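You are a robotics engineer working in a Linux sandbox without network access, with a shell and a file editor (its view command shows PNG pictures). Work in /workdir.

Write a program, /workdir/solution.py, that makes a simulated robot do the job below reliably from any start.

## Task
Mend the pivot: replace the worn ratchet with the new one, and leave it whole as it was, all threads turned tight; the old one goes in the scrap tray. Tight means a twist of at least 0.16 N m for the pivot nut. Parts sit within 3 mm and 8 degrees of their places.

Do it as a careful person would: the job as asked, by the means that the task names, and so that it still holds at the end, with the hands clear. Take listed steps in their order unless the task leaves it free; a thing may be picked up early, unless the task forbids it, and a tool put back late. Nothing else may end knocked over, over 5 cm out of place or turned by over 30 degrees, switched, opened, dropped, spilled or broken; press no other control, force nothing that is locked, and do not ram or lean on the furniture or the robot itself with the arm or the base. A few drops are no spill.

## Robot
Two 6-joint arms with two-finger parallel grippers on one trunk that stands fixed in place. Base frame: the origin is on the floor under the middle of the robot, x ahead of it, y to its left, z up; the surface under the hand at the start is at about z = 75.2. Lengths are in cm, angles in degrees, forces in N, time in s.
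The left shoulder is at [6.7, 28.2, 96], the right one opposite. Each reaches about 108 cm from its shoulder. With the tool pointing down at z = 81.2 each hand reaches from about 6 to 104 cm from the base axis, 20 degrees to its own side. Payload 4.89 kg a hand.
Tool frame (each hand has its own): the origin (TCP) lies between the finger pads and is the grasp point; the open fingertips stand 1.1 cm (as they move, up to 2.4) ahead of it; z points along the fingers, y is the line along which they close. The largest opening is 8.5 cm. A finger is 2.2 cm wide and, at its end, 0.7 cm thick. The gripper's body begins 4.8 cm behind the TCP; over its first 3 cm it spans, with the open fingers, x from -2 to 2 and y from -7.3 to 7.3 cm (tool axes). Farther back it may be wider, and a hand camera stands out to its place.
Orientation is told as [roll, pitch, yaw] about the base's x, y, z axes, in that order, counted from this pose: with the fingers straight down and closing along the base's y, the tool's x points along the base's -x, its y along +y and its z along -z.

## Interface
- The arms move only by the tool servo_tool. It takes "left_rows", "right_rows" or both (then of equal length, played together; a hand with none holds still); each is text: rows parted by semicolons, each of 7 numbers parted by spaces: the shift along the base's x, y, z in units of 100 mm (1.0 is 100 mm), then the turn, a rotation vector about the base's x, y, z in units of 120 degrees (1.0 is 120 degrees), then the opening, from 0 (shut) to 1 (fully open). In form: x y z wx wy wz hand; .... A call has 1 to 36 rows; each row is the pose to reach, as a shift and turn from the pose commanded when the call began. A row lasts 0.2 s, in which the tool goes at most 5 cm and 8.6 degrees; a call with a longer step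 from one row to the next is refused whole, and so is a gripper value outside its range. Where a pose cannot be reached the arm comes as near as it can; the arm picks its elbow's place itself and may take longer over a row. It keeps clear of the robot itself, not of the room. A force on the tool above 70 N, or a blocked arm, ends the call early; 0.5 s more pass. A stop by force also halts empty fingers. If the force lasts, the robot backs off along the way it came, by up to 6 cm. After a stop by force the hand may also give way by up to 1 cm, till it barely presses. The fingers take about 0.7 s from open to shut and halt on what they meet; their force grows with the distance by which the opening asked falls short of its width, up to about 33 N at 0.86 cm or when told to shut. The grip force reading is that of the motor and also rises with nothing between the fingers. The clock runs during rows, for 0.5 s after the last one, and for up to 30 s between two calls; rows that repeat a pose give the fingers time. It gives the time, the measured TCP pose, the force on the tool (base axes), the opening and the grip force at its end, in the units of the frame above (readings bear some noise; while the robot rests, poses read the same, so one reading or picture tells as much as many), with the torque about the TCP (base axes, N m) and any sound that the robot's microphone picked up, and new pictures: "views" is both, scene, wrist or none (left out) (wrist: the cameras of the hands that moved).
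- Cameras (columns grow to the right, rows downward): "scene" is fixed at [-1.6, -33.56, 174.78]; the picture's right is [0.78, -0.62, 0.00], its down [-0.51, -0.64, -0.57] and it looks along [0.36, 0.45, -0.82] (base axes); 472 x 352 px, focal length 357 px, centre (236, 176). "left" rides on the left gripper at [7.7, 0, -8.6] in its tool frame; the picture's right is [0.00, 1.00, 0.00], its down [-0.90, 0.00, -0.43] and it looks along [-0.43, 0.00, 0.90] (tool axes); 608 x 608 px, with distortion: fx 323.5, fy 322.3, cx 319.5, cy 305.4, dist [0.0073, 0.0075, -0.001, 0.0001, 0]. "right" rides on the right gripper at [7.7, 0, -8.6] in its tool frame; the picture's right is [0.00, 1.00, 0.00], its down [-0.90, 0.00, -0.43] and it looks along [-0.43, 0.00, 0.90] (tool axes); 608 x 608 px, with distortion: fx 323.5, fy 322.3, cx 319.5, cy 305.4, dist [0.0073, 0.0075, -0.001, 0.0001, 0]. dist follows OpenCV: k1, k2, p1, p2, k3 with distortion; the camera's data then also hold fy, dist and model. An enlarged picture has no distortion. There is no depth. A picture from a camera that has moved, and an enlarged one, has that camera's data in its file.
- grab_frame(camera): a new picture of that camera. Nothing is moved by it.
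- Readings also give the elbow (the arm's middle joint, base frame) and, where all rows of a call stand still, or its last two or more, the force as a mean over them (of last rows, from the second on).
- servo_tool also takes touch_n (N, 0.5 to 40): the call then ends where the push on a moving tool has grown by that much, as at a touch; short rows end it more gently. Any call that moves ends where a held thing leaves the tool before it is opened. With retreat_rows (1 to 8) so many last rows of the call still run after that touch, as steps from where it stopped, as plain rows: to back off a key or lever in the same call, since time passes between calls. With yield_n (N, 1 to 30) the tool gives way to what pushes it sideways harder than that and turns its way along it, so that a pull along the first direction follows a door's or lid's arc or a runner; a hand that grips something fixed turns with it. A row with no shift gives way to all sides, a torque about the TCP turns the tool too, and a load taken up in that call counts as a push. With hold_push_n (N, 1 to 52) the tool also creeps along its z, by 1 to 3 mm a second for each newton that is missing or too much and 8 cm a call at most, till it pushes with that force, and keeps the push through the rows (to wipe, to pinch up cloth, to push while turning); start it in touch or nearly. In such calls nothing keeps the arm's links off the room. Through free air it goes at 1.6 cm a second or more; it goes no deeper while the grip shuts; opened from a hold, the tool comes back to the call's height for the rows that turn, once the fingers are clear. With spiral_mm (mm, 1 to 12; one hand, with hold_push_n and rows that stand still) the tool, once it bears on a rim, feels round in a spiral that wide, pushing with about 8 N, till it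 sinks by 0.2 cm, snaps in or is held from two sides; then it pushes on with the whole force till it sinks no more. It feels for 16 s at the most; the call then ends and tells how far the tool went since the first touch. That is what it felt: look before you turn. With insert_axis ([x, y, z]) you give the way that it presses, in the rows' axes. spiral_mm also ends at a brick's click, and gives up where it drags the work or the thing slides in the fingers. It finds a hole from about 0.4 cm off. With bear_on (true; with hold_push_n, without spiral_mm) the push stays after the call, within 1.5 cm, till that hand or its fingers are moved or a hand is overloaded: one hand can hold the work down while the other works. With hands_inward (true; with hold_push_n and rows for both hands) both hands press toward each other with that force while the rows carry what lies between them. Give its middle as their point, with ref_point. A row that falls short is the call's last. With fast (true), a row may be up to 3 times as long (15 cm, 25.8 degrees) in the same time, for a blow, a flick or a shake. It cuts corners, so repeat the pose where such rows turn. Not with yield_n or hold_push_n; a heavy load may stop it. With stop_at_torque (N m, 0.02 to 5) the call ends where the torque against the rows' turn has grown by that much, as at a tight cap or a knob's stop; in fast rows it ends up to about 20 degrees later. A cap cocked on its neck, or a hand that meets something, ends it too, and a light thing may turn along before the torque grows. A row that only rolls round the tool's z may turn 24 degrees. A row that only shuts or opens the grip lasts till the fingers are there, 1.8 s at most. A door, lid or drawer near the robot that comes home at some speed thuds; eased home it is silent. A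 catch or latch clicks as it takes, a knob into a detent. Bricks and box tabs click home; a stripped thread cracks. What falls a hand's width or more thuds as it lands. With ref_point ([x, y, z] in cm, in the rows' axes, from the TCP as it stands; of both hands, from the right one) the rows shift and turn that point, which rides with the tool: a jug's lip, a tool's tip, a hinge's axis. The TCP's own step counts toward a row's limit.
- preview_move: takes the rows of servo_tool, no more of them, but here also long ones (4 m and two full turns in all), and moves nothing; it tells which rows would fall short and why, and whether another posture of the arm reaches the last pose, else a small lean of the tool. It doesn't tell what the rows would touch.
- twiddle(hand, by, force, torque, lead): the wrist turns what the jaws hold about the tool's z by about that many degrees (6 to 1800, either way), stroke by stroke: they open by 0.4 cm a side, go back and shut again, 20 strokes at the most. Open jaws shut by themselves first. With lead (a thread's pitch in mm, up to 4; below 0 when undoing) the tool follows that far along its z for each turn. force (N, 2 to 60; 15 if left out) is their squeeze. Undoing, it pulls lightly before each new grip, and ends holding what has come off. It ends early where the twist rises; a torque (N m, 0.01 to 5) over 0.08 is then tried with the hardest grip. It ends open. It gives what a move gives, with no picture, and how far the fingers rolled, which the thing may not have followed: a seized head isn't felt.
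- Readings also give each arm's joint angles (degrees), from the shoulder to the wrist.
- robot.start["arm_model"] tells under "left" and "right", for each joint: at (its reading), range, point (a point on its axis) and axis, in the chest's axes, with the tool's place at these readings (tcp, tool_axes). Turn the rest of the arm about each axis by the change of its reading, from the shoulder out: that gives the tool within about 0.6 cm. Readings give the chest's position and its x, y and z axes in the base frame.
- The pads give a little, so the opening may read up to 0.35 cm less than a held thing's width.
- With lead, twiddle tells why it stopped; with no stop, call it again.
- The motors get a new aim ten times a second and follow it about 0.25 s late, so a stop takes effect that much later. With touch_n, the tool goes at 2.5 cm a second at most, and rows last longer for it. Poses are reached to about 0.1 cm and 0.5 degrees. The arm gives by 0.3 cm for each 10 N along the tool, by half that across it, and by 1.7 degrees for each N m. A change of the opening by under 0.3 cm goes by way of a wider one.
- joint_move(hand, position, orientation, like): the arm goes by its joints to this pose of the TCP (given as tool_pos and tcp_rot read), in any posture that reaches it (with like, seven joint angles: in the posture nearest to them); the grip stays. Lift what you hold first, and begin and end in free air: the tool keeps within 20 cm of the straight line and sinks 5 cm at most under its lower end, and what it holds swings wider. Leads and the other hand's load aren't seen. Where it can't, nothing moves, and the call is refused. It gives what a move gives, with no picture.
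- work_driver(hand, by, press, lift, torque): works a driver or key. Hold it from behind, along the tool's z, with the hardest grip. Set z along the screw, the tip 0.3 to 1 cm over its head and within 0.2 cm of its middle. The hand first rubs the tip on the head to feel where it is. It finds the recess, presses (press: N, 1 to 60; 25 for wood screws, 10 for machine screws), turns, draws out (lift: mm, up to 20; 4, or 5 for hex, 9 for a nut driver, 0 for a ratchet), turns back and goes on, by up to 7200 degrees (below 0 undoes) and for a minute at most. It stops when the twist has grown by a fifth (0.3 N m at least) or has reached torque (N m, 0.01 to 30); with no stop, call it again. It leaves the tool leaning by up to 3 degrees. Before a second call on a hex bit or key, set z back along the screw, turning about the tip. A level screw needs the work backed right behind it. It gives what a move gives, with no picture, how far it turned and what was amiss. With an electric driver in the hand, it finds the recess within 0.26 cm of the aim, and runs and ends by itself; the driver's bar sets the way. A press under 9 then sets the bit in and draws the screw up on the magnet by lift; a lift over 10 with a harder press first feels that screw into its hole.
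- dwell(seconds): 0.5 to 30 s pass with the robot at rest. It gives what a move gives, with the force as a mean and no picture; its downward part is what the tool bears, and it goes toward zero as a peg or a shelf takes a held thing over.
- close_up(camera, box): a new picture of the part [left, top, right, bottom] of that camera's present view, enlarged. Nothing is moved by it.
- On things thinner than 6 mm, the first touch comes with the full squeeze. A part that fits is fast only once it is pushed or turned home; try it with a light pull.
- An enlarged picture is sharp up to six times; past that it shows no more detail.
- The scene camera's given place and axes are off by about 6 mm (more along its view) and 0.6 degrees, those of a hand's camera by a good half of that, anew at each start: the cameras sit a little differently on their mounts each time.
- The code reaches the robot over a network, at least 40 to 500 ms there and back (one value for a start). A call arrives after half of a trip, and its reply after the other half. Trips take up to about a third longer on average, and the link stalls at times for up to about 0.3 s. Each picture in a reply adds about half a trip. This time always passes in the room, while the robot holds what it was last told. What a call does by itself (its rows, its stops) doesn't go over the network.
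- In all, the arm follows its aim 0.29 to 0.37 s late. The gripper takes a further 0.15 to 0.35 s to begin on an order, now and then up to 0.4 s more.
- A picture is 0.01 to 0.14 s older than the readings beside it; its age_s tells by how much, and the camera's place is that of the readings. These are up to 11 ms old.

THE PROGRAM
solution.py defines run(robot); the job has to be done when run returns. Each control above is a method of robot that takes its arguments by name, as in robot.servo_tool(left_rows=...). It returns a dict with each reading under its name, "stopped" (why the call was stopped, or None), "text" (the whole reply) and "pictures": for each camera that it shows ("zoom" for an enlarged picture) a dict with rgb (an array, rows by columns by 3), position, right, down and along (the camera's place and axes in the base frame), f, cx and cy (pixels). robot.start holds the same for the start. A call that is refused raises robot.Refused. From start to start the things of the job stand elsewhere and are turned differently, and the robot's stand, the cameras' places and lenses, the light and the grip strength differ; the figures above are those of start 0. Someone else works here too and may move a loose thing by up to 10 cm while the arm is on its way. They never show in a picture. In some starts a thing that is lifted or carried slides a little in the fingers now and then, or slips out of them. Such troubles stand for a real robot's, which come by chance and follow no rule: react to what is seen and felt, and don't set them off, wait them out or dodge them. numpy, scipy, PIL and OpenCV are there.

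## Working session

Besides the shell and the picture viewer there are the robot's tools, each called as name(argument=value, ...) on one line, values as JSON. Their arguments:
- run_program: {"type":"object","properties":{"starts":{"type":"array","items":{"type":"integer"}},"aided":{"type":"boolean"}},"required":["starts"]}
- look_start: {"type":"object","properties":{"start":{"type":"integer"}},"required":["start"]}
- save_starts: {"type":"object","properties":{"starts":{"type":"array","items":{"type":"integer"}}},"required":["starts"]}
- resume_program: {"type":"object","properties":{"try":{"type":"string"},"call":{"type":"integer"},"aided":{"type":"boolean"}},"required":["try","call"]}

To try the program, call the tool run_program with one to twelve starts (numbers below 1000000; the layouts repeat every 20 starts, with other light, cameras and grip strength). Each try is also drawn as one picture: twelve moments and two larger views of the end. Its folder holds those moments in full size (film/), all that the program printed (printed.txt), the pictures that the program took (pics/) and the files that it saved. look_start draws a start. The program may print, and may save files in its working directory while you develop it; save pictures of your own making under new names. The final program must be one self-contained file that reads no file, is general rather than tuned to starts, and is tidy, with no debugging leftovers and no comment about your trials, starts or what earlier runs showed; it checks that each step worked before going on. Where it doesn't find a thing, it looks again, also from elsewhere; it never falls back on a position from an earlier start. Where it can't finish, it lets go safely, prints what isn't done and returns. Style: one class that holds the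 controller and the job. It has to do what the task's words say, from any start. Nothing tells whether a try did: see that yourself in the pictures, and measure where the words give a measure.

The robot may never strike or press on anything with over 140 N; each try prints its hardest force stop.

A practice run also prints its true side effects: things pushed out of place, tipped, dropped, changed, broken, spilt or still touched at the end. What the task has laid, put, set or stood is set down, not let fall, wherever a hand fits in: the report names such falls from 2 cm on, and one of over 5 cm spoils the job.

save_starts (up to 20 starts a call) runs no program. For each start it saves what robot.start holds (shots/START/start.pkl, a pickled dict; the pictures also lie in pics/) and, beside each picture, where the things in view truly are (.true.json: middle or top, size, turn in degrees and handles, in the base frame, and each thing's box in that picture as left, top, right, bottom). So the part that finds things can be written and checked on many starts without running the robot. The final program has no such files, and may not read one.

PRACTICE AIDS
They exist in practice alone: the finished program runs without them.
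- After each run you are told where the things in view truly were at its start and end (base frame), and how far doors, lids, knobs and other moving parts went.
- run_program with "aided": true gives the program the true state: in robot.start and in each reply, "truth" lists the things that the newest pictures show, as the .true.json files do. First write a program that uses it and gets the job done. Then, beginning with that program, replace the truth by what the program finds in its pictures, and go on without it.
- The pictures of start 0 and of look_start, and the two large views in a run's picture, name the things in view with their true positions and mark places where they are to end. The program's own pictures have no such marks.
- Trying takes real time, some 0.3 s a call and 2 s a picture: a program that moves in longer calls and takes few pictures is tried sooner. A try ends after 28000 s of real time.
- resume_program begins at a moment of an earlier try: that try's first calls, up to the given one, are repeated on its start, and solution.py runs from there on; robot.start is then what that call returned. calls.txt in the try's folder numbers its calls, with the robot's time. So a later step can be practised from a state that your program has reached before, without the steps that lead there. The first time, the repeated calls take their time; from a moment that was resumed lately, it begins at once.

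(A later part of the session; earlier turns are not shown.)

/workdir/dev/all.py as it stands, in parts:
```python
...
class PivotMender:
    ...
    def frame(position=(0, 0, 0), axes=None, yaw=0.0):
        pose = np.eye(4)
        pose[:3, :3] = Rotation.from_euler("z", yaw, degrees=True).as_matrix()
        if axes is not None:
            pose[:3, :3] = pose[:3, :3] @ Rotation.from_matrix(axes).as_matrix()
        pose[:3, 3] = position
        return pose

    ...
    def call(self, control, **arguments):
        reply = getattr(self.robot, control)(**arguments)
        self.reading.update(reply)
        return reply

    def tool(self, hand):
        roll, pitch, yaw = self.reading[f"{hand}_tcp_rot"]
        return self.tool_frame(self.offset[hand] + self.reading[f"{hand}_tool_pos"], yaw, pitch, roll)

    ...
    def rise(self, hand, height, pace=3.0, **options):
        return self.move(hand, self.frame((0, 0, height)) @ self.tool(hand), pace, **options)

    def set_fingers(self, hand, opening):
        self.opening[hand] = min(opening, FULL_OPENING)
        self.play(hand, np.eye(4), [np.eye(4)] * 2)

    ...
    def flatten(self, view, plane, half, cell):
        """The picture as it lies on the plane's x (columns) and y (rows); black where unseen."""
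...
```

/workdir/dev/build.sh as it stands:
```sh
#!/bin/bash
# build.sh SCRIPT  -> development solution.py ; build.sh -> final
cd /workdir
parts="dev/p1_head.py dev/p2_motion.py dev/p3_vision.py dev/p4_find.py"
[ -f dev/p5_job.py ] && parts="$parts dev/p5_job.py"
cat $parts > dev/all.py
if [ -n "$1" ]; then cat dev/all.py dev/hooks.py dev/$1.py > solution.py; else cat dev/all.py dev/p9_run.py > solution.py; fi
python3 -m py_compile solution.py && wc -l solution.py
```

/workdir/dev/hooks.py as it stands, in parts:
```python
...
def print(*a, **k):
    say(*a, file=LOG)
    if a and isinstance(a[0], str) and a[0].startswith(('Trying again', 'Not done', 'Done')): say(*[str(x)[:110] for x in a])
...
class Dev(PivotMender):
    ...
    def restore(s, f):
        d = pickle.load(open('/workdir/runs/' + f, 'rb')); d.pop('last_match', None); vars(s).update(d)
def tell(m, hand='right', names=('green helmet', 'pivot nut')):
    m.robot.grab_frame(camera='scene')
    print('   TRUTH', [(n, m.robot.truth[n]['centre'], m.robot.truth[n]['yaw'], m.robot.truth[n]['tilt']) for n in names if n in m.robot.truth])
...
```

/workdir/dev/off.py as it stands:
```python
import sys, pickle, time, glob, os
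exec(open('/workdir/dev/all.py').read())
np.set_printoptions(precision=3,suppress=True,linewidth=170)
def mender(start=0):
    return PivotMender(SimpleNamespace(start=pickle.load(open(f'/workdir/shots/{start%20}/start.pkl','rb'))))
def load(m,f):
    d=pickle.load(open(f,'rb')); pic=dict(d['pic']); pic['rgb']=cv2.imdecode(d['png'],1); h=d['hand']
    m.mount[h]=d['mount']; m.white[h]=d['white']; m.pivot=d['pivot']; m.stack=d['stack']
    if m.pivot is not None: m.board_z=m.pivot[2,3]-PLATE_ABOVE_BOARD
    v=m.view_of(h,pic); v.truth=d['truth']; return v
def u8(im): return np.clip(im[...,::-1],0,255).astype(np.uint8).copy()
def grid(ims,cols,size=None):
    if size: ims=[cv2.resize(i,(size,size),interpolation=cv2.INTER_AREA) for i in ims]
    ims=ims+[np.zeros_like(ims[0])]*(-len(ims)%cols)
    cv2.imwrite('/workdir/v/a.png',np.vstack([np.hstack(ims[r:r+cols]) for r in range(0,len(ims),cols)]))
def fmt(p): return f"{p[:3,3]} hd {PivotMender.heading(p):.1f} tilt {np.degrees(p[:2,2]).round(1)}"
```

```bash
cd /workdir; tail -60 runs/009_start2/printed.txt | cut -c1-250; cat dev/t11.py; cat dev/t10.py
```

```text
   see v[64] pivot nut: match 0.95 support 0.76 [ 47.952 -10.602 106.333] hd 90.3 tilt [1.1 1. ]  ('truth', [47.9, -10.5, 106.7], 58.0, 1)
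#65 t=249 servo r [47.94, -10.5, 111.02] [1.5, 0.8, 90.4] F [0.0, 0.2, 0.1] Tz 0.02 o 3.73 g 0.1   
#66 t=251 servo r [48.03, -10.5, 110.07] [1.1, 1.2, 89.9] F [0.3, -0.5, -0.3] Tz -0.01 o 3.73 g 0.1   
#67 t=253 servo r [48.01, -10.5, 108.88] [1.6, 0.9, 90.4] F [0.0, 0.3, 0.3] Tz -0.02 o 3.73 g 0.1 {'touch_n': 4.0}  
#68 t=254 servo r [47.96, -10.59, 108.87] [1.1, 1.2, 90.4] F [-0.3, 0.1, 0.2] Tz -0.03 o 3.73 g 0.1 {'touch_n': 6.0}  
#69 t=302 twidd r [48.05, -10.44, 109.41] [1.2, -1.0, 170.2] F [-0.5, -0.2, 0.1] Tz 0.01 o 2.39 g 40.6 {'by': -1260, 'lead': -1.0, 'force': 30.0} STOP it has come off its thread and is still held {'fingers rolled': -620.0, 'strokes': 4}
#70 t=303 servo r [48.05, -10.44, 109.4] [1.2, -1.0, 170.2] F [0.3, -0.8, -0.2] Tz -0.03 o 2.39 g 40.4   
#71 t=305 servo r [48.12, -10.34, 111.29] [1.2, -1.0, 170.2] F [0.6, 0.6, -0.7] Tz -0.01 o 2.39 g 40.9 {'touch_n': 12.0}  
#72 t=309 servo r [32.86, -29.62, 111.78] [-0.2, 0.1, 90.3] F [0.6, 0.4, -0.7] Tz 0.01 o 2.39 g 40.4   
#74 t=311 servo r [36.88, -30.63, 111.96] [0.2, -0.2, 89.8] F [0.6, 0.8, 0.0] Tz 0.0 o 2.39 g 40.9   
#75 t=314 servo r [36.74, -30.64, 82.41] [-0.1, 0.1, 89.8] F [-0.1, 0.1, -0.4] Tz -0.02 o 2.39 g 40.8   
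#76 t=316 servo r [36.83, -30.66, 79.73] [0.0, 0.1, 90.3] F [-0.1, -0.7, -0.6] Tz 0.01 o 2.39 g 40.9 {'touch_n': 4.0}  
#77 t=318 servo r [36.82, -30.64, 78.36] [0.0, 0.1, 90.3] F [0.2, -0.6, 0.5] Tz 0.01 o 2.39 g 40.3 {'touch_n': 3.0} STOP stopped in row 11 (right hand) touch 
#78 t=320 servo r [36.82, -30.64, 78.36] [0.0, 0.1, 90.3] F [0.2, -0.1, 0.1] Tz 0.0 o 3.52 g 0.0   
#79 t=322 servo r [36.75, -30.62, 82.34] [0.0, 0.1, 90.3] F [-0.3, 0.1, -0.6] Tz 0.03 o 3.52 g 0.0   
   see v[80] pivot nut: match 0.56 support 0.72 [ 36.903 -30.547  75.654] hd 90.3 tilt [-1.6  2.1]  ('truth', [36.8, -30.6, 76.3], -113.0, 0)
== state080 real 732s stack ['worn ratchet', 'damper ring', 'visor carrier', 'pivot cover'] held {'right': None, 'left': None} pivot [ 47.888 -10.595 103.112] hd 90.3 tilt [1.3 1. ]
===== step 3: take off the pivot cover
#81 t=325 servo r [36.76, -30.44, 111.81] [0.2, -0.1, 90.3] F [-0.2, 0.3, 0.8] Tz 0.0 o 8.29 g 0.0   
#82 t=328 servo r [48.13, -9.05, 111.6] [0.0, 0.1, 90.3] F [1.1, -0.4, 0.3] Tz 0.02 o 8.29 g 0.2   
   see v[83] pivot cover: match 0.74 support 0.86 [ 48.009 -10.495 105.071] hd 90.3 tilt [1.5 1.2]  ('truth', [48.0, -10.5, 105.4], -89.0, 2)
#84 t=329 servo r [47.86, -10.49, 109.59] [0.9, 1.1, 90.3] F [-0.2, 0.1, 0.5] Tz 0.02 o 6.27 g 0.0   
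#85 t=331 servo r [48.07, -10.49, 108.54] [1.4, 0.8, 90.3] F [0.1, 0.3, 0.0] Tz -0.08 o 6.27 g 0.0   
#86 t=333 servo r [47.97, -10.5, 107.15] [1.4, 0.8, 90.3] F [0.5, -1.0, -0.5] Tz 0.02 o 6.27 g 0.1 {'touch_n': 4.0}  
#87 t=334 servo r [48.04, -10.44, 107.24] [1.6, 1.3, 89.8] F [-0.1, 0.3, 0.5] Tz -0.02 o 6.27 g 0.0 {'touch_n': 6.0}  
#88 t=336 servo r [48.06, -10.43, 107.25] [1.2, 1.4, 89.8] F [0.6, -0.1, 2.3] Tz 0.01 o 5.21 g 40.7   
#89 t=339 servo r [48.02, -10.35, 109.82] [1.3, 1.4, 89.8] F [0.4, 0.5, -0.7] Tz 0.02 o 5.21 g 40.8 {'touch_n': 12.0}  
#90 t=340 servo r [47.89, -10.26, 111.89] [1.3, 1.4, 89.8] F [-0.7, 0.5, 0.7] Tz -0.02 o 5.21 g 40.3   
#91 t=342 servo r [33.04, -29.63, 111.76] [0.2, 0.1, 89.9] F [0.4, -0.2, -0.7] Tz 0.02 o 5.21 g 41.0   
Trying again: there is no free place for the pivot cover.
#93 t=344 servo l [35.94, 31.94, 119.62] [-0.2, -0.2, 0.0] F [0.0, 0.0, 0.6] Tz 0.02 o 0.0 g 31.8   
#94 t=345 servo r [32.91, -29.67, 111.97] [-0.1, -0.4, 90.4] F [0.2, -0.3, -0.3] Tz -0.01 o 5.21 g 41.1   
Trying again: there is no free place for the pivot cover.
#96 t=347 servo l [35.94, 31.94, 119.62] [-0.2, -0.2, 0.0] F [0.1, 0.7, -0.3] Tz -0.04 o 0.0 g 31.9   
#97 t=348 servo r [32.77, -29.66, 111.87] [-0.2, 0.4, 89.9] F [0.0, 0.6, -0.2] Tz -0.04 o 5.21 g 41.1   
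Trying again: there is no free place for the pivot cover.
#99 t=350 servo l [35.94, 31.94, 119.62] [-0.2, -0.2, 0.0] F [0.5, 0.5, -0.7] Tz 0.0 o 0.0 g 32.4   
#100 t=351 servo r [32.83, -29.57, 111.85] [0.2, 0.0, 89.9] F [0.8, -0.7, 0.1] Tz 0.0 o 5.21 g 40.4   
Traceback (most recent call last):
  File "solution.py", line 1110, in run
    try: script(m)
         ~~~~~~^^^
  File "solution.py", line 1116, in script
    def script(m): whole(m)
                   ~~~~~^^^
  File "solution.py", line 1106, in whole
    m.persist(step, *args); m.save()
    ~~~~~~~~~^^^^^^^^^^^^^
  File "solution.py", line 1032, in persist
    return step(*arguments)
  File "solution.py", line 986, in set_aside
    self.park(self.get(name, self.worker), name)
    ~~~~~~~~~^^^^^^^^^^^^^^^^^^^^^^^^^^^^^^^^^^^
  File "solution.py", line 912, in park
    place, yaw = self.plan_parking(hand, name)
                 ~~~~~~~~~~~~~~~~~^^^^^^^^^^^^
  File "solution.py", line 807, in plan_parking
    raise RuntimeError(f"there is no free place for the {name}")
RuntimeError: there is no free place for the pivot cover
real 793.5585403442383 clock 350.6 calls 101
exec(open('/workdir/dev/off.py').read())
ims=[]
for s in (0,2,13):
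    m=mender(s); m.reading['chest position']=m.robot.start['chest position']
    fs=sorted(glob.glob(f'runs/008_start{s}/v*.pkl'))[-3:]
    for f in fs[:2]:
        v=load(m,f); fl=m.flatten(v,m.frame((*m.pivot[:2,3],m.board_z)),30,0.1)
        gap=m.free_space(v,m.board_z,True); t=np.arange(-300,301)*.1; x,y=np.meshgrid(t,t); g=gap(np.stack([x,y],-1)+m.pivot[:2,3])
        im=u8(fl); im[g==0]=im[g==0]*.5+[0,0,90]
        m.survey=lambda h,v=v: v
        t0=time.time(); c=m.candidates(v,NEW); print(s,'cands',[p[:3,3] for p in c[:3]],time.time()-t0)
        m.lying={NEW:m.plan_grip(v,NEW,c[0])}; print(m.lying[NEW].hand,m.lying[NEW].yaw)
        for name in (NUT,COVER,CARRIER,RING):
            m.hold['right']=m.frame((0,0,2.4),POINTING_DOWN); t0=time.time()
            try: P,yaw=m.plan_parking('right',name)
            except RuntimeError as e: print(e); continue
            print('  ',name,P-m.pivot[:3,3],yaw,round(time.time()-t0,2)); m.lying[name]=SimpleNamespace(pose=m.frame(P))
            cv2.circle(im,tuple(((P-m.pivot[:3,3])[:2]*10+300).astype(int)),int(WIDTH[name]*5),(255,255,0),1)
        ims.append(im[::-1])
    v=load(m,fs[2]); m.survey=lambda *a,**k: v; print(fmt(m.find_tray('left')))
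grid(ims,3)
exec(open('/workdir/dev/off.py').read())
ims=[]
for s in (0,2,13):
    m=mender(s)
    for f in sorted(glob.glob(f'runs/008_start{s}/v*.pkl'))[-3:]:
        v=load(m,f); fl=m.flatten(v,m.frame((*m.pivot[:2,3],m.board_z)),30,0.1); ims.append(u8(fl)[::-1])
grid(ims,3)
```

```bash
cd /workdir; cat > dev/t12.py <<'E'
exec(open('/workdir/dev/off.py').read())
m=mender(2)
ims=[]
for f in ['009_start2/v042','009_start2/v092']:
    v=load(m,f'runs/{f}.pkl'); ims.append(u8(v.image))
    fl=m.flatten(v,m.frame(np.append(m.pivot[:2,3],m.board_z)),30.3,0.1)
    ims.append(u8(np.rot90(fl[::-1],1)))
grid(ims,2,608)
E
python3 dev/t12.py
```

```text
(no output)
```

View /workdir/v/a.png

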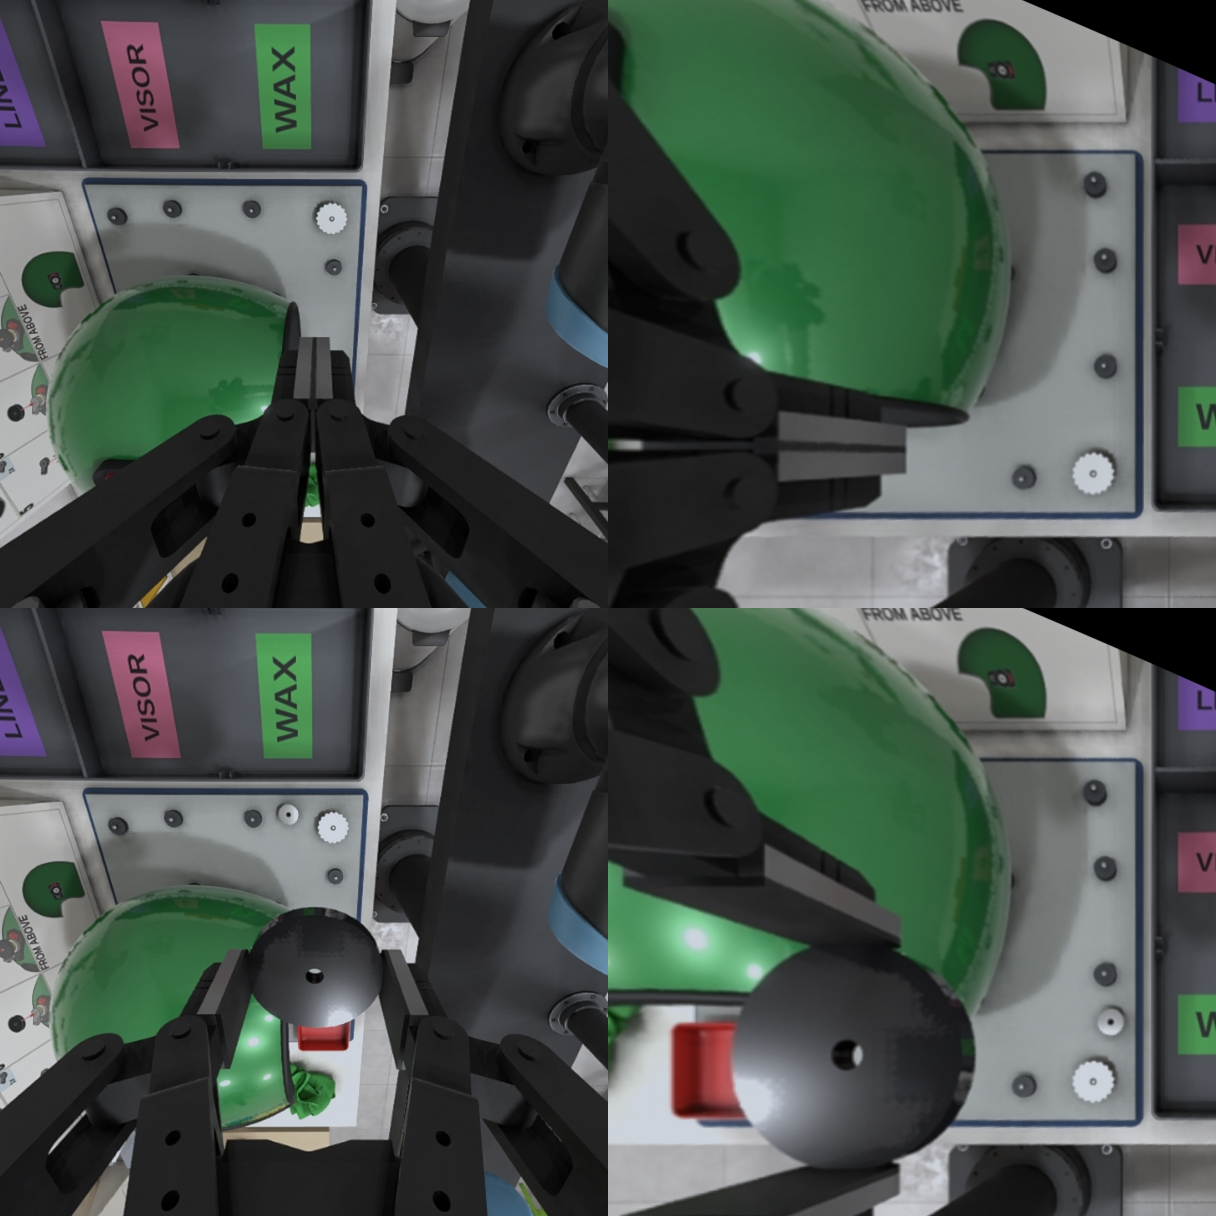

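```bash
cd /workdir; cut -c1-200 runs/011_start1/log.txt | sed -n 20,80p; tail -12 runs/011_start1/printed.txt | cut -c1-600
```

```text
--- tighten again
#20 t=129 servo r [47.92, -0.48, 108.19] [1.8, 0.4, 120.6] F [0.6, -1.4, 0.5] T [-0.06, 0.09, 0.03] o 2.61 g 38.8   
#21 t=130 servo r [47.93, -0.53, 108.18] [2.0, 0.4, 117.4] F [0.5, -1.1, -0.8] T [0.06, 0.04, 0.05] o 2.61 g 38.9   
#22 t=132 servo r [47.92, -0.54, 108.18] [1.9, 0.5, 114.6] F [0.9, -1.8, -0.9] T [-0.06, 0.18, -0.01] o 2.61 g 38.6   
#23 t=134 servo r [47.94, -0.49, 108.19] [1.9, 0.6, 111.3] F [0.0, -2.2, -0.7] T [-0.06, 0.19, 0.01] o 2.61 g 38.6   
#24 t=135 servo r [47.94, -0.53, 108.19] [1.8, 0.7, 108.4] F [0.1, -2.5, 0.3] T [0.01, -0.01, 0.05] o 2.61 g 39.4   
   TRUTH [('green helmet', [48.2, -0.8, 91.9], -90.0, 1), ('pivot nut', [47.9, -0.6, 106.3], -72.0, 1)]
#26 t=138 servo r [47.96, -0.6, 108.18] [1.8, 0.6, 105.4] F [-0.1, -1.2, 0.7] T [-0.01, -0.01, 0.04] o 2.61 g 38.8   
#27 t=139 servo r [47.96, -0.59, 108.18] [1.8, 0.7, 102.4] F [0.5, -1.8, -0.1] T [0.03, 0.05, 0.07] o 2.61 g 39.0   
#28 t=141 servo r [47.94, -0.55, 108.19] [1.7, 0.9, 99.5] F [0.7, -1.6, 0.7] T [-0.04, 0.03, 0.1] o 2.61 g 38.8   
#29 t=143 servo r [47.94, -0.54, 108.19] [1.6, 1.0, 96.7] F [1.4, -2.6, 0.1] T [-0.05, 0.0, 0.06] o 2.61 g 39.2   
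   TRUTH [('green helmet', [48.2, -0.8, 91.9], -90.0, 1), ('pivot nut', [47.9, -0.6, 106.3], -84.0, 1)]
#31 t=145 servo r [47.96, -0.57, 108.19] [1.5, 0.9, 93.6] F [1.2, -1.3, -0.3] T [-0.07, 0.18, 0.07] o 2.61 g 39.6   
#32 t=146 servo r [47.97, -0.52, 108.19] [1.6, 1.1, 90.6] F [1.5, -1.2, -2.8] T [-0.02, 0.1, 0.06] o 2.61 g 38.8   
#33 t=148 servo r [47.91, -0.56, 108.21] [1.4, 1.2, 87.7] F [1.0, 0.1, 0.3] T [-0.05, 0.13, 0.16] o 2.61 g 38.9   
#34 t=150 servo r [47.92, -0.56, 108.2] [1.5, 1.2, 84.7] F [0.3, -0.3, -0.5] T [-0.07, -0.01, 0.15] o 2.61 g 39.2   
   TRUTH [('green helmet', [48.2, -0.9, 91.9], -91.0, 1), ('pivot nut', [47.9, -0.6, 106.3], -95.0, 1)]
#36 t=152 servo r [47.94, -0.55, 108.21] [1.2, 1.3, 81.6] F [0.7, -0.2, 0.2] T [-0.03, -0.08, 0.18] o 2.61 g 38.7   
#37 t=154 servo r [47.96, -0.54, 108.2] [1.2, 1.2, 78.7] F [0.5, 0.4, 0.3] T [0.04, 0.11, 0.15] o 2.61 g 39.1   
#38 t=155 servo r [47.95, -0.53, 108.21] [1.2, 1.3, 75.6] F [3.2, -1.6, -0.2] T [-0.03, 0.04, 0.07] o 2.61 g 39.5   
#39 t=157 servo r [47.97, -0.45, 108.22] [0.9, 1.8, 72.5] F [2.1, -1.0, 0.1] T [-0.04, 0.02, 0.1] o 2.61 g 38.4   
   TRUTH [('green helmet', [48.2, -0.9, 91.9], -92.0, 2), ('pivot nut', [47.9, -0.5, 106.3], -102.0, 2)]
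#41 t=160 servo r [47.93, -0.51, 108.23] [0.9, 1.5, 72.4] F [0.2, -0.2, 0.1] T [-0.01, 0.03, 0.0] o 3.54 g 0.1   
   TRUTH [('green helmet', [48.2, -0.8, 91.9], -92.0, 2), ('pivot nut', [48.1, -0.4, 106.3], -102.0, 2)]
--- long stroke
#43 t=163 servo r [47.89, -0.5, 108.22] [-1.2, -1.3, -97.6] F [0.1, 0.4, -0.3] T [-0.05, 0.0, 0.04] o 3.54 g 0.1   
#44 t=165 servo r [48.0, -0.56, 108.24] [-1.0, -1.4, -97.5] F [3.5, -1.7, 0.9] T [-0.11, -0.06, 0.1] o 2.59 g 38.8   
   TRUTH [('green helmet', [48.2, -0.9, 91.9], -91.0, 2), ('pivot nut', [48.0, -0.5, 106.3], -102.0, 2)]
#46 t=169 servo r [47.98, -0.52, 108.24] [-1.6, -0.9, -67.9] F [1.6, -2.0, 0.5] T [-0.08, 0.05, -0.18] o 2.41 g 38.7   
   TRUTH [('green helmet', [48.2, -0.8, 91.9], -90.0, 1), ('pivot nut', [47.9, -0.5, 106.3], -90.0, 1)]
#48 t=172 servo r [47.92, -0.5, 108.28] [1.5, -0.1, 152.5] F [-2.0, -1.6, -0.5] T [-0.04, -0.12, 0.05] o 2.41 g 38.6   
#49 t=174 dwell r [47.93, -0.49, 108.28] [1.6, 0.0, 152.4] F [0.9, -0.2, 0.6] T [-0.07, -0.15, 0.04] o 2.41 g 39.2 {'seconds': 1}  
   TRUTH [('green helmet', [48.2, -0.8, 91.9], -90.0, 1), ('pivot nut', [47.9, -0.6, 106.4], 130.0, 1)]
#51 t=176 servo r [47.93, -0.52, 108.18] [1.7, -0.1, 152.4] F [-0.6, 0.2, 0.2] T [0.0, -0.02, 0.01] o 3.63 g 0.1   
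   TRUTH [('green helmet', [48.2, -0.8, 91.9], -90.0, 1), ('pivot nut', [47.9, -0.6, 106.4], 130.0, 1)]
real 298.83143949508667 clock 176.2 calls 52
```

```bash
cd /workdir; python3 - <<'E'
import json,glob,pickle
d=json.load(open('shots/0/pics/000_scene.true.json')) if glob.glob('shots/0/pics/000_scene.true.json') else None
print(glob.glob('shots/0/*'),glob.glob('shots/0/pics/*'))
print(json.dumps(d)[:2500])
s=pickle.load(open('shots/0/start.pkl','rb')); print(s['arm_model']['right'])
E
```

```text
['shots/0/start.pkl', 'shots/0/pics'] ['shots/0/pics/000_scene.png', 'shots/0/pics/000_left.json', 'shots/0/pics/000_left.png', 'shots/0/pics/000_scene.json', 'shots/0/pics/000_scene.true.json', 'shots/0/pics/000_right.true.json', 'shots/0/pics/000_right.png', 'shots/0/pics/000_left.true.json', 'shots/0/pics/000_right.json']
{"time_s": 0.0, "things": [{"name": "new ratchet", "centre": [26.0, -14.0, 76.9], "size": [4.0, 4.0, 0.7], "yaw": -90.0, "tilt": 0, "foot_top_z": [76.6, 77.3], "box": [264, 272, 279, 287]}, {"name": "visor carrier", "centre": [42.9, 5.6, 104.7], "size": [5.7, 3.2, 0.7], "yaw": -90.0, "tilt": 1, "foot_top_z": [104.3, 105.1]}, {"name": "pivot cover", "centre": [42.9, 4.4, 105.4], "size": [5.2, 5.2, 0.7], "yaw": -90.0, "tilt": 1, "foot_top_z": [105.0, 105.8], "box": [271, 134, 292, 151]}, {"name": "pawl", "centre": [42.9, 1.4, 103.6], "size": [1.4, 2.3, 0.9], "yaw": -90.0, "tilt": 1, "foot_top_z": [103.1, 104.1], "box": [284, 150, 294, 159]}, {"name": "pivot nut", "centre": [42.9, 4.5, 106.3], "size": [2.6, 2.6, 1.1], "yaw": -90.0, "tilt": 1, "foot_top_z": [105.7, 106.9], "box": [276, 135, 287, 145]}, {"name": "worn ratchet", "centre": [42.9, 4.4, 103.4], "size": [4.0, 4.0, 0.7], "yaw": -90.0, "tilt": 1, "foot_top_z": [103.0, 103.8], "box": [273, 148, 288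, 154]}, {"name": "scrap tray", "top": [27.1, 19.8, 76.2], "size": [10.4, 8.4], "yaw": -90.0}, {"name": "green helmet", "centre": [43.2, 4.2, 91.9], "size": [28.3, 25.9, 29.6], "yaw": -90.0, "tilt": 1, "foot_top_z": [76.6, 107.1], "box": [227, 131, 326, 235]}]}
{'at': [24.68, -9.66, 0.0, 79.63, 69.97, 90.0, 24.68], 'range': [[-170.0, 170.0], [-95.0, 112.0], [0.0, 0.0], [2.0, 164.0], [-66.0, 273.0], [-170.0, 170.0], [-175.0, 175.0]], 'point': [[6.0, -42.0, 0.0], [0.24, -29.46, 0.0], [0.24, -29.46, 0.0], [-0.77, -44.34, 41.9], [32.69, -28.96, 55.32], [27.39, -17.42, 55.32], [36.47, -13.25, 45.32]], 'axis': [[0.0, 0.0, 1.0], [-0.4176, 0.9087, 0.0], [0.0, 0.0, 0.0], [-0.4176, 0.9087, 0.0], [0.4176, -0.9087, 0.0], [-0.9087, -0.4176, 0.0], [0.0, 0.0, -1.0]], 'slides': [False, False, False, False, False, False, False], 'tcp': [36.47, -13.25, 31.12], 'tool_axes': [[-1.0, 0.0, 0.0], [0.0, 1.0, 0.0], [0.0, 0.0, -1.0]]}
```

```bash
cd /workdir; cat > dev/s4.py <<'E'
BUDGET = 120
def roll(m, h, deg, step=20, hold=1, dz=0, **k):
    ax = m.tool(h)[:3, 2] * -1
    n = max(1,int(np.ceil(abs(deg)/step))); fr = [(i+1)/n for i in range(n)] + [1]*hold
    rows = ';'.join(' '.join('%.5f' % v for v in [*(ax*dz*f/10), *(ax*deg*f/120), m.opening[h]/8.5]) for f in fr)
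    return m.call('servo_tool', **{h+'_rows': rows}, **k)
def script(m):
    m.restore('009_start1/state043.pkl'); h = 'right'
    m.rise(h, 0.15)
    m.set_fingers(h, 0); tell(m)
    roll(m, h, 0, hold=6, hold_push_n=15, bear_on=True); m.call('dwell', seconds=0.5); tell(m)
    print('--- loosen')
    roll(m, h, 30, step=3, hold=1, hold_push_n=15, bear_on=True); tell(m)
    print('--- tighten with stop')
    for tq in (0.12, 0.08, 0.08):
        roll(m, h, -45, step=1.5, hold=0, hold_push_n=15, bear_on=True, stop_at_torque=tq); m.call('dwell', seconds=0.5); tell(m)
    print('--- steps')
    for i in range(5):
        o = roll(m, h, -2, hold=3, hold_push_n=15, bear_on=True); tell(m)
        if o['right_wrist_torque'][2] > 0.33: break
    print('--- loosen in steps')
    for i in range(8):
        o = roll(m, h, 4, hold=1, hold_push_n=15, bear_on=True)
        if i%2: tell(m)
    m.set_fingers(h, 3.6); tell(m)
    print('--- twiddle')
    o = m.call('twiddle', hand=h, by=180, lead=1.0, force=30, torque=0.25); print(o['text']); tell(m)
E
dev/build.sh s4
```

```text
1153 solution.py
```

resume_program(try="runs/009_start1", call=51, aided=true)

```text
start 1: the program ran to its end; ended at 173 s after 43 calls; force stops 0; side effects: none; picture: runs/012_start1/film.png
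truly, at the start (base frame, cm): new ratchet middle [31.0, -19.0, 76.9], turned -90.0 degrees; visor carrier middle [47.9, 0.6, 104.7], turned -90.0 degrees; pivot cover middle [47.9, -0.6, 105.4], turned -90.0 degrees; pawl middle [47.9, -3.6, 103.6], turned -90.0 degrees; pivot nut middle [47.9, -0.5, 106.3], turned -90.0 degrees; worn ratchet middle [47.9, -0.6, 103.4], turned -90.0 degrees; scrap tray top [32.1, 14.8, 76.2], turned -90.0 degrees; green helmet middle [48.2, -0.8, 91.9], turned -90.0 degrees
truly, at the end (base frame, cm): new ratchet middle [31.0, -19.0, 76.9], turned -90.0 degrees; visor carrier middle [48.0, 0.5, 104.7], turned -96.0 degrees; pivot cover middle [48.1, -0.7, 105.4], turned -180.0 degrees; pawl middle [47.8, -3.7, 103.6], turned -93.0 degrees; pivot nut middle [48.0, -0.7, 106.3], turned 153.0 degrees; worn ratchet middle [47.9, -0.7, 103.4], turned -94.0 degrees; scrap tray top [32.1, 14.8, 76.2], turned -90.0 degrees; green helmet middle [48.3, -0.9, 91.9], turned -93.0 degrees; cradle board middle [45.0, -1.0, 77.6], turned -90.0 degrees; pivot leaflet middle [74.1, 1.6, 89.0], turned -89.0 degrees; scrap tray middle [32.1, 14.8, 77.2], turned -90.0 degrees; green cloth middle [35.8, 33.4, 76.9]
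real 301.05812096595764 clock 172.2 calls 43
```

```bash
cd /workdir; sed -e "s/'hold_push_n': 15, 'bear_on': True//" runs/012_start1/log.txt | cut -c1-330
```

```text
#1 t=104 servo r [47.96, -0.51, 108.39] [1.4, 1.3, 90.3] F [0.0, -0.3, 0.9] T [0.01, -0.02, 0.04] o 2.58 g 38.4   
#2 t=105 servo r [47.96, -0.51, 108.39] [1.4, 1.3, 90.3] F [-1.1, 0.0, 0.0] T [0.0, -0.01, -0.01] o 2.58 g 38.6   
   TRUTH [('green helmet', [48.2, -0.8, 91.9], -90.0, 1), ('pivot nut', [47.9, -0.5, 106.3], -90.0, 1)]
#4 t=108 servo r [47.96, -0.52, 108.39] [1.2, 1.2, 90.3] F [-1.2, -1.4, 15.1] T [-0.05, 0.04, 0.02] o 2.58 g 38.9 {}  
#5 t=109 dwell r [47.96, -0.52, 108.39] [1.2, 1.2, 90.3] F [-1.9, -2.0, 15.9] T [-0.07, 0.07, -0.04] o 2.58 g 38.8 {'seconds': 0.5}  
   TRUTH [('green helmet', [48.2, -0.8, 91.9], -90.0, 1), ('pivot nut', [47.9, -0.5, 106.3], -90.0, 1)]
--- loosen
#7 t=113 servo r [47.98, -0.51, 108.37] [1.6, 0.5, 120.1] F [-2.6, -1.4, 15.0] T [0.02, -0.05, -0.07] o 2.58 g 39.4 {}  
   TRUTH [('green helmet', [48.2, -0.8, 91.9], -90.0, 1), ('pivot nut', [47.9, -0.5, 106.3], -61.0, 1)]
--- tighten with stop
#9 t=120 servo r [47.98, -0.51, 108.33] [1.3, 0.6, 100.8] F [-0.8, -0.5, 0.6] T [0.03, 0.02, -0.1] o 2.58 g 38.7 {, 'stop_at_torque': 0.12} STOP stopped in row 14 (right hand): the torque grew by the amount asked; the commanded pose is now the measured one 
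#10 t=121 dwell r [47.98, -0.51, 108.33] [1.3, 0.6, 100.9] F [-0.7, 0.9, -0.2] T [0.04, 0.01, -0.06] o 2.58 g 38.8 {'seconds': 0.5}  
   TRUTH [('green helmet', [48.2, -0.8, 91.9], -90.0, 1), ('pivot nut', [47.9, -0.5, 106.3], -79.0, 1)]
#12 t=122 servo r [47.98, -0.51, 108.33] [1.2, 0.6, 100.3] F [-1.1, 0.1, 1.0] T [0.04, -0.08, -0.09] o 2.58 g 38.4 {, 'stop_at_torque': 0.08} STOP stopped in row 2 (right hand): the torque grew by the amount asked; the commanded pose is now the measured one 
#13 t=124 dwell r [47.98, -0.51, 108.33] [1.1, 0.6, 100.4] F [1.0, -0.8, 0.2] T [0.01, -0.05, -0.01] o 2.58 g 39.0 {'seconds': 0.5}  
   TRUTH [('green helmet', [48.2, -0.8, 91.9], -90.0, 1), ('pivot nut', [47.9, -0.5, 106.3], -80.0, 1)]
#15 t=125 servo r [47.97, -0.51, 108.32] [1.0, 0.6, 99.8] F [-0.4, 0.3, 1.9] T [-0.02, -0.03, -0.11] o 2.58 g 38.4 {, 'stop_at_torque': 0.08} STOP stopped in row 2 (right hand): the torque grew by the amount asked; the commanded pose is now the measured one 
#16 t=127 dwell r [47.98, -0.51, 108.33] [1.0, 0.6, 100.1] F [-0.2, 0.7, 1.1] T [0.03, -0.04, -0.05] o 2.58 g 39.0 {'seconds': 0.5}  
   TRUTH [('green helmet', [48.2, -0.8, 91.9], -90.0, 1), ('pivot nut', [47.9, -0.5, 106.3], -80.0, 1)]
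--- steps
#18 t=129 servo r [47.97, -0.51, 108.32] [0.8, 0.5, 98.2] F [-1.1, -1.3, 15.6] T [-0.05, 0.06, 0.1] o 2.58 g 38.5 {}  
   TRUTH [('green helmet', [48.2, -0.8, 91.9], -90.0, 1), ('pivot nut', [47.9, -0.5, 106.3], -82.0, 1)]
#20 t=131 servo r [47.98, -0.51, 108.31] [0.9, 0.5, 96.4] F [-2.6, -1.8, 15.5] T [-0.02, 0.02, 0.11] o 2.58 g 38.3 {}  
   TRUTH [('green helmet', [48.2, -0.8, 91.9], -90.0, 1), ('pivot nut', [47.9, -0.5, 106.3], -84.0, 1)]
#22 t=133 servo r [47.97, -0.51, 108.31] [0.7, 0.4, 94.5] F [-1.1, -0.7, 15.1] T [-0.05, 0.04, 0.06] o 2.58 g 38.9 {}  
   TRUTH [('green helmet', [48.2, -0.8, 91.9], -90.0, 1), ('pivot nut', [47.9, -0.5, 106.3], -85.0, 1)]
#24 t=135 servo r [47.98, -0.52, 108.3] [0.9, 0.4, 92.6] F [-3.0, -2.9, 17.8] T [-0.01, 0.04, 0.12] o 2.58 g 38.6 {}  
   TRUTH [('green helmet', [48.2, -0.8, 91.9], -90.0, 1), ('pivot nut', [47.9, -0.5, 106.3], -87.0, 1)]
#26 t=138 servo r [47.97, -0.51, 108.29] [0.9, 0.7, 90.5] F [-1.2, -0.9, 15.0] T [-0.01, 0.08, 0.11] o 2.58 g 38.7 {}  
   TRUTH [('green helmet', [48.2, -0.8, 91.9], -90.0, 1), ('pivot nut', [47.9, -0.5, 106.3], -88.0, 1)]
--- loosen in steps
#28 t=139 servo r [47.97, -0.51, 108.29] [0.8, 0.6, 93.9] F [-1.1, -1.2, 14.6] T [-0.06, 0.14, -0.14] o 2.58 g 38.7 {}  
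#29 t=141 servo r [47.98, -0.51, 108.28] [1.0, 0.5, 97.9] F [-1.6, -1.8, 14.4] T [-0.02, 0.04, -0.08] o 2.58 g 38.8 {}  
   TRUTH [('green helmet', [48.2, -0.8, 91.9], -90.0, 1), ('pivot nut', [47.9, -0.5, 106.3], -81.0, 1)]
#31 t=142 servo r [47.98, -0.51, 108.28] [0.9, 0.5, 102.0] F [-2.3, -1.0, 13.8] T [-0.04, 0.18, -0.07] o 2.58 g 39.1 {}  
#32 t=144 servo r [47.95, -0.53, 108.26] [1.0, 0.4, 106.3] F [-0.9, -1.6, 15.0] T [-0.08, 0.17, 0.01] o 2.58 g 39.0 {}  
   TRUTH [('green helmet', [48.2, -0.8, 91.9], -90.0, 1), ('pivot nut', [47.9, -0.5, 106.3], -73.0, 1)]
#34 t=146 servo r [47.96, -0.53, 108.26] [1.1, 0.3, 110.0] F [-2.2, -0.3, 14.8] T [-0.07, -0.05, -0.03] o 2.58 g 39.3 {}  
#35 t=147 servo r [47.96, -0.53, 108.26] [1.0, 0.2, 114.2] F [-1.6, -0.8, 15.9] T [-0.05, 0.18, -0.05] o 2.58 g 38.2 {}  
   TRUTH [('green helmet', [48.2, -0.8, 91.9], -90.0, 1), ('pivot nut', [47.9, -0.5, 106.3], -65.0, 1)]
#37 t=149 servo r [47.96, -0.52, 108.26] [1.0, 0.2, 117.9] F [-2.2, -1.0, 15.5] T [-0.05, 0.11, -0.05] o 2.58 g 38.7 {}  
#38 t=150 servo r [47.96, -0.52, 108.26] [1.1, 0.1, 122.3] F [-1.6, -1.9, 14.9] T [0.01, 0.01, -0.04] o 2.58 g 38.6 {}  
   TRUTH [('green helmet', [48.2, -0.8, 91.9], -90.0, 1), ('pivot nut', [47.9, -0.5, 106.3], -57.0, 1)]
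#40 t=152 servo r [48.02, -0.52, 108.02] [0.9, 0.2, 122.4] F [1.0, -0.7, 9.3] T [0.02, 0.01, 0.0] o 3.63 g 1.0   
   TRUTH [('green helmet', [48.2, -0.8, 91.9], -90.0, 1), ('pivot nut', [47.9, -0.5, 106.3], -57.0, 1)]
--- twiddle
#42 t=172 twidd r [48.02, -0.66, 108.19] [-0.9, 1.0, -4.4] F [-0.2, 0.0, 0.0] T [-0.02, 0.01, 0.0] o 3.91 g 0.0 {'by': 180, 'lead': 1.0, 'force': 30, 'torque': 0.25} STOP the twist at the wrist rose to the torque asked for {'fingers rolled': 161.0, 'strokes': 3}
clock: 172.2
left_tool_pos: [35.73, 31.79, 119.79]
left_tcp_rot: [0.2, -0.1, 0.4]
left_ft_force: [-0.1, 0.5, 0.1]
left_mean force: [-0.07, 0.03, -0.18]
left_wrist_torque: [-0.02, 0.02, -0.01]
left_opening: 0.0
left_grip_force: 31.3
left_joint angles: [-6.1, -27.2, 0.0, 102.2, 75.1, 90.2, -5.8]
left_elbow: [-13.3, 39.21, 133.78]
right_tool_pos: [48.02, -0.66, 108.19]
right_tcp_rot: [-0.9, 1.0, -4.4]
right_ft_force: [-0.2, 0.0, 0.0]
right_mean force: [-0.2, 0.19, 0.06]
right_wrist_torque: [-0.02, 0.01, 0.0]
right_opening: 3.91
right_grip_force: 0.0
right_joint angles: [31.5, 12.3, 0.0, 84.8, 95.8, 90.1, 35.9]
right_elbow: [13.42, -36.45, 137.56]
chest position: [0.01, 0.0, 95.99]
chest axes: [[1.0, 0.0, 0.0], [0.0, 1.0, 0.0], [0.0, 0.0, 1.0]]
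fingers rolled: 161.0
strokes: 3
stopped: the twist at the wrist rose to the torque asked for
   TRUTH [('green helmet', [48.3, -0.9, 91.9], -93.0, 1), ('pivot nut', [48.0, -0.7, 106.3], 153.0, 1)]
```

```bash
cd /workdir; cat > dev/s4.py <<'E'
BUDGET = 220
def roll(m, h, deg, step=20, hold=1, dz=0, **k):
    ax = m.tool(h)[:3, 2] * -1
    n = max(1,int(np.ceil(abs(deg)/step))); fr = [(i+1)/n for i in range(n)] + [1]*hold
    rows = ';'.join(' '.join('%.5f' % v for v in [*(ax*dz*f/10), *(ax*deg*f/120), m.opening[h]/8.5]) for f in fr)
    return m.call('servo_tool', **{h+'_rows': rows}, **k)
def script(m):
    m.restore('009_start1/state043.pkl'); h = 'right'
    names=('green helmet', 'pivot nut', 'pivot cover', 'visor carrier')
    m.rise(h, 0.2); roll(m, h, 90)
    m.set_fingers(h, 0); tell(m, names=names)
    roll(m, h, 0, hold=6, hold_push_n=14, bear_on=True)
    for i in range(22):
        o = roll(m, h, -10, step=2.5, hold=0, hold_push_n=14, bear_on=True)
        tq = [o['right_wrist_torque'][2]] + [m.call('dwell', seconds=0.5)['right_wrist_torque'][2] for _ in range(2)]
        print('TQ', i, tq, np.mean(tq).round(3), 'z', o['right_tool_pos'][2], 'yaw', o['right_tcp_rot'][2]); tell(m, names=names)
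        if np.mean(tq) > 0.42: break
    print('--- loosen in steps')
    for i in range(6):
        o = roll(m, h, 5, step=2.5, hold=0, hold_push_n=14, bear_on=True)
        tq = [o['right_wrist_torque'][2]] + [m.call('dwell', seconds=0.5)['right_wrist_torque'][2] for _ in range(1)]
        print('TQ', i, tq, np.mean(tq).round(3), 'z', o['right_tool_pos'][2], 'yaw', o['right_tcp_rot'][2]); tell(m, names=names)
E
dev/build.sh s4
```

```text
1148 solution.py
```

resume_program(try="runs/009_start1", call=51, aided=true)

```text
start 1: the program ran to its end; ended at 235 s after 111 calls; force stops 0; side effects: pivot cover is still touched; pivot nut is still touched; picture: runs/013_start1/film.png
truly, at the start (base frame, cm): new ratchet middle [31.0, -19.0, 76.9], turned -90.0 degrees; visor carrier middle [47.9, 0.6, 104.7], turned -90.0 degrees; pivot cover middle [47.9, -0.6, 105.4], turned -90.0 degrees; pawl middle [47.9, -3.6, 103.6], turned -90.0 degrees; pivot nut middle [47.9, -0.5, 106.3], turned -90.0 degrees; worn ratchet middle [47.9, -0.6, 103.4], turned -90.0 degrees; scrap tray top [32.1, 14.8, 76.2], turned -90.0 degrees; green helmet middle [48.2, -0.8, 91.9], turned -90.0 degrees
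truly, at the end (base frame, cm): new ratchet middle [31.0, -19.0, 76.9], turned -90.0 degrees; visor carrier middle [47.8, 0.7, 104.7], turned -89.0 degrees; pivot cover middle [47.9, -0.5, 105.4], turned -93.0 degrees; pawl middle [47.9, -3.5, 103.6], turned -90.0 degrees; pivot nut middle [47.9, -0.5, 106.3], turned -168.0 degrees; worn ratchet middle [47.8, -0.6, 103.4], turned -89.0 degrees; scrap tray top [32.1, 14.8, 76.2], turned -90.0 degrees; green helmet middle [48.2, -0.8, 91.9], turned -90.0 degrees; cradle board middle [45.0, -1.0, 77.6], turned -90.0 degrees; pivot leaflet middle [74.1, 1.6, 89.0], turned -89.0 degrees; scrap tray middle [32.1, 14.8, 77.2], turned -90.0 degrees; green cloth middle [35.8, 33.4, 76.9]; pink cloth middle [51.1, 31.2, 76.4]
real 722.8111779689789 clock 234.0 calls 111
```

```bash
cd /workdir; grep -E "TQ|TRUTH|STOP|---" runs/013_start1/log.txt | sed -e "s/'green helmet'/H/; s/'pivot nut'/N/; s/'pivot cover'/C/; s/'visor carrier'/K/; s/TRUTH//" | paste - - | cut -c1-250
```

```text
    [(H, [48.2, -0.8, 91.9], -90.0, 1), (N, [47.9, -0.5, 106.3], 0.0, 1), (C, [47.9, -0.6, 105.4], -90.0, 1), (K, [47.9, 0.6, 104.7], -90.0, 1)]	TQ 0 [0.0, 0.0, 0.0] 0.0 z 108.4 yaw 170.8
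    [(H, [48.2, -0.8, 91.9], -90.0, 1), (N, [47.9, -0.5, 106.3], -10.0, 1), (C, [47.9, -0.6, 105.4], -90.0, 1), (K, [47.9, 0.7, 104.7], -90.0, 1)]	TQ 1 [0.05, 0.04, 0.04] 0.043 z 108.39 yaw 160.4
    [(H, [48.2, -0.8, 91.9], -90.0, 1), (N, [47.9, -0.5, 106.3], -20.0, 1), (C, [47.9, -0.6, 105.4], -90.0, 1), (K, [47.9, 0.7, 104.7], -90.0, 1)]	TQ 2 [0.01, 0.05, 0.02] 0.027 z 108.38 yaw 150.4
    [(H, [48.2, -0.8, 91.9], -90.0, 1), (N, [47.9, -0.5, 106.3], -30.0, 1), (C, [47.9, -0.6, 105.4], -90.0, 1), (K, [47.9, 0.7, 104.7], -90.0, 1)]	TQ 3 [0.03, 0.0, 0.01] 0.013 z 108.37 yaw 140.6
    [(H, [48.2, -0.8, 91.9], -90.0, 1), (N, [47.9, -0.5, 106.3], -40.0, 1), (C, [47.9, -0.6, 105.4], -90.0, 1), (K, [47.9, 0.7, 104.7], -90.0, 1)]	TQ 4 [0.03, 0.02, 0.04] 0.03 z 108.37 yaw 130.4
    [(H, [48.2, -0.8, 91.9], -90.0, 1), (N, [47.9, -0.5, 106.3], -50.0, 1), (C, [47.9, -0.6, 105.4], -91.0, 1), (K, [47.9, 0.7, 104.7], -90.0, 1)]	TQ 5 [0.05, 0.05, 0.02] 0.04 z 108.36 yaw 120.8
    [(H, [48.2, -0.8, 91.9], -90.0, 1), (N, [47.9, -0.5, 106.3], -60.0, 1), (C, [47.9, -0.6, 105.4], -91.0, 1), (K, [47.9, 0.7, 104.7], -91.0, 1)]	TQ 6 [0.05, 0.0, 0.02] 0.023 z 108.35 yaw 110.5
    [(H, [48.2, -0.8, 91.9], -90.0, 1), (N, [47.9, -0.5, 106.3], -69.0, 1), (C, [47.9, -0.6, 105.4], -91.0, 1), (K, [47.9, 0.7, 104.7], -91.0, 1)]	TQ 7 [0.11, 0.0, 0.1] 0.07 z 108.33 yaw 101.0
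    [(H, [48.2, -0.8, 91.9], -90.0, 1), (N, [47.9, -0.5, 106.3], -79.0, 1), (C, [47.9, -0.5, 105.4], -92.0, 1), (K, [47.9, 0.7, 104.7], -91.0, 1)]	TQ 8 [0.11, 0.04, 0.05] 0.067 z 108.32 yaw 90.8
    [(H, [48.2, -0.8, 91.9], -90.0, 1), (N, [47.9, -0.5, 106.3], -88.0, 1), (C, [47.9, -0.5, 105.4], -92.0, 1), (K, [47.9, 0.7, 104.7], -91.0, 1)]	TQ 9 [0.11, 0.05, 0.01] 0.057 z 108.22 yaw 80.9
    [(H, [48.2, -0.8, 91.9], -90.0, 1), (N, [47.9, -0.5, 106.3], -92.0, 1), (C, [47.9, -0.6, 105.4], -92.0, 1), (K, [47.9, 0.7, 104.7], -91.0, 1)]	TQ 10 [0.12, 0.08, -0.01] 0.063 z 108.15 yaw 70.7
    [(H, [48.2, -0.8, 91.9], -90.0, 1), (N, [47.9, -0.5, 106.3], -95.0, 1), (C, [47.9, -0.6, 105.4], -92.0, 1), (K, [47.9, 0.7, 104.7], -91.0, 1)]	TQ 11 [0.12, 0.08, 0.13] 0.11 z 108.13 yaw 61.0
    [(H, [48.2, -0.8, 91.9], -90.0, 1), (N, [47.9, -0.5, 106.3], -98.0, 1), (C, [47.9, -0.6, 105.4], -92.0, 1), (K, [47.9, 0.6, 104.7], -92.0, 1)]	TQ 12 [0.2, 0.14, 0.14] 0.16 z 108.13 yaw 51.0
    [(H, [48.2, -0.8, 91.9], -90.0, 1), (N, [47.9, -0.5, 106.3], -108.0, 1), (C, [47.9, -0.6, 105.4], -93.0, 1), (K, [47.9, 0.7, 104.7], -92.0, 1)]	TQ 13 [0.15, 0.08, 0.08] 0.103 z 108.15 yaw 41.1
    [(H, [48.2, -0.8, 91.9], -90.0, 1), (N, [47.9, -0.5, 106.3], -118.0, 1), (C, [47.8, -0.6, 105.4], -94.0, 1), (K, [47.9, 0.6, 104.7], -92.0, 1)]	TQ 14 [0.16, 0.11, 0.11] 0.127 z 108.15 yaw 30.8
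    [(H, [48.2, -0.8, 91.9], -90.0, 1), (N, [47.9, -0.5, 106.3], -128.0, 1), (C, [47.8, -0.6, 105.4], -95.0, 1), (K, [47.9, 0.7, 104.7], -92.0, 1)]	TQ 15 [0.24, 0.15, 0.18] 0.19 z 108.14 yaw 21.1
    [(H, [48.2, -0.8, 91.9], -90.0, 1), (N, [47.9, -0.5, 106.3], -137.0, 1), (C, [47.8, -0.6, 105.4], -95.0, 1), (K, [47.8, 0.6, 104.7], -93.0, 1)]	TQ 16 [0.25, 0.2, 0.17] 0.207 z 108.13 yaw 10.9
    [(H, [48.2, -0.8, 91.9], -90.0, 1), (N, [47.9, -0.5, 106.3], -147.0, 1), (C, [47.8, -0.6, 105.4], -96.0, 1), (K, [47.9, 0.7, 104.7], -93.0, 1)]	TQ 17 [0.3, 0.21, 0.25] 0.253 z 108.13 yaw 1.3
    [(H, [48.2, -0.8, 91.9], -90.0, 1), (N, [47.9, -0.5, 106.3], -157.0, 1), (C, [47.8, -0.6, 105.4], -96.0, 1), (K, [47.9, 0.7, 104.7], -93.0, 1)]	TQ 18 [0.24, 0.17, 0.2] 0.203 z 108.13 yaw -9.1
    [(H, [48.2, -0.8, 91.9], -90.0, 1), (N, [47.9, -0.5, 106.3], -167.0, 1), (C, [47.8, -0.6, 105.4], -97.0, 1), (K, [47.8, 0.7, 104.7], -93.0, 1)]	TQ 19 [0.25, 0.22, 0.23] 0.233 z 108.13 yaw -18.9
    [(H, [48.2, -0.8, 91.9], -90.0, 1), (N, [47.9, -0.5, 106.3], -177.0, 1), (C, [47.8, -0.6, 105.4], -97.0, 1), (K, [47.8, 0.7, 104.7], -93.0, 1)]	TQ 20 [0.32, 0.27, 0.28] 0.29 z 108.13 yaw -28.9
    [(H, [48.2, -0.8, 91.9], -90.0, 1), (N, [47.9, -0.5, 106.3], 173.0, 1), (C, [47.8, -0.5, 105.4], -97.0, 1), (K, [47.8, 0.7, 104.7], -94.0, 1)]	TQ 21 [0.26, 0.26, 0.23] 0.25 z 108.12 yaw -38.9
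    [(H, [48.2, -0.8, 91.9], -90.0, 1), (N, [47.9, -0.5, 106.3], 163.0, 1), (C, [47.8, -0.5, 105.4], -97.0, 1), (K, [47.8, 0.7, 104.7], -94.0, 1)]	--- loosen in steps
TQ 0 [-0.2, -0.02] -0.11 z 108.12 yaw -35.1	    [(H, [48.2, -0.8, 91.9], -90.0, 1), (N, [47.9, -0.5, 106.3], 167.0, 1), (C, [47.8, -0.5, 105.4], -96.0, 1), (K, [47.8, 0.7, 104.7], -92.0, 1)]
TQ 1 [-0.21, -0.04] -0.125 z 108.12 yaw -30.2	    [(H, [48.2, -0.8, 91.9], -90.0, 1), (N, [47.9, -0.5, 106.3], 172.0, 1), (C, [47.8, -0.5, 105.4], -95.0, 1), (K, [47.8, 0.7, 104.7], -91.0, 1)]
TQ 2 [-0.15, 0.03] -0.06 z 108.13 yaw -25.1	    [(H, [48.2, -0.8, 91.9], -90.0, 1), (N, [47.9, -0.5, 106.3], 177.0, 1), (C, [47.8, -0.5, 105.4], -94.0, 1), (K, [47.8, 0.7, 104.7], -90.0, 1)]
TQ 3 [-0.17, -0.08] -0.125 z 108.12 yaw -20.0	    [(H, [48.2, -0.8, 91.9], -90.0, 1), (N, [47.9, -0.5, 106.3], -178.0, 1), (C, [47.8, -0.5, 105.4], -94.0, 1), (K, [47.8, 0.7, 104.7], -90.0, 1)]
TQ 4 [-0.11, -0.14] -0.125 z 108.12 yaw -15.0	    [(H, [48.2, -0.8, 91.9], -90.0, 1), (N, [47.9, -0.5, 106.3], -173.0, 1), (C, [47.9, -0.5, 105.4], -93.0, 1), (K, [47.8, 0.7, 104.7], -89.0, 1)]
TQ 5 [-0.2, -0.14] -0.17 z 108.13 yaw -10.1	    [(H, [48.2, -0.8, 91.9], -90.0, 1), (N, [47.9, -0.5, 106.3], -168.0, 1), (C, [47.9, -0.5, 105.4], -93.0, 1), (K, [47.8, 0.7, 104.7], -89.0, 1)]
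```

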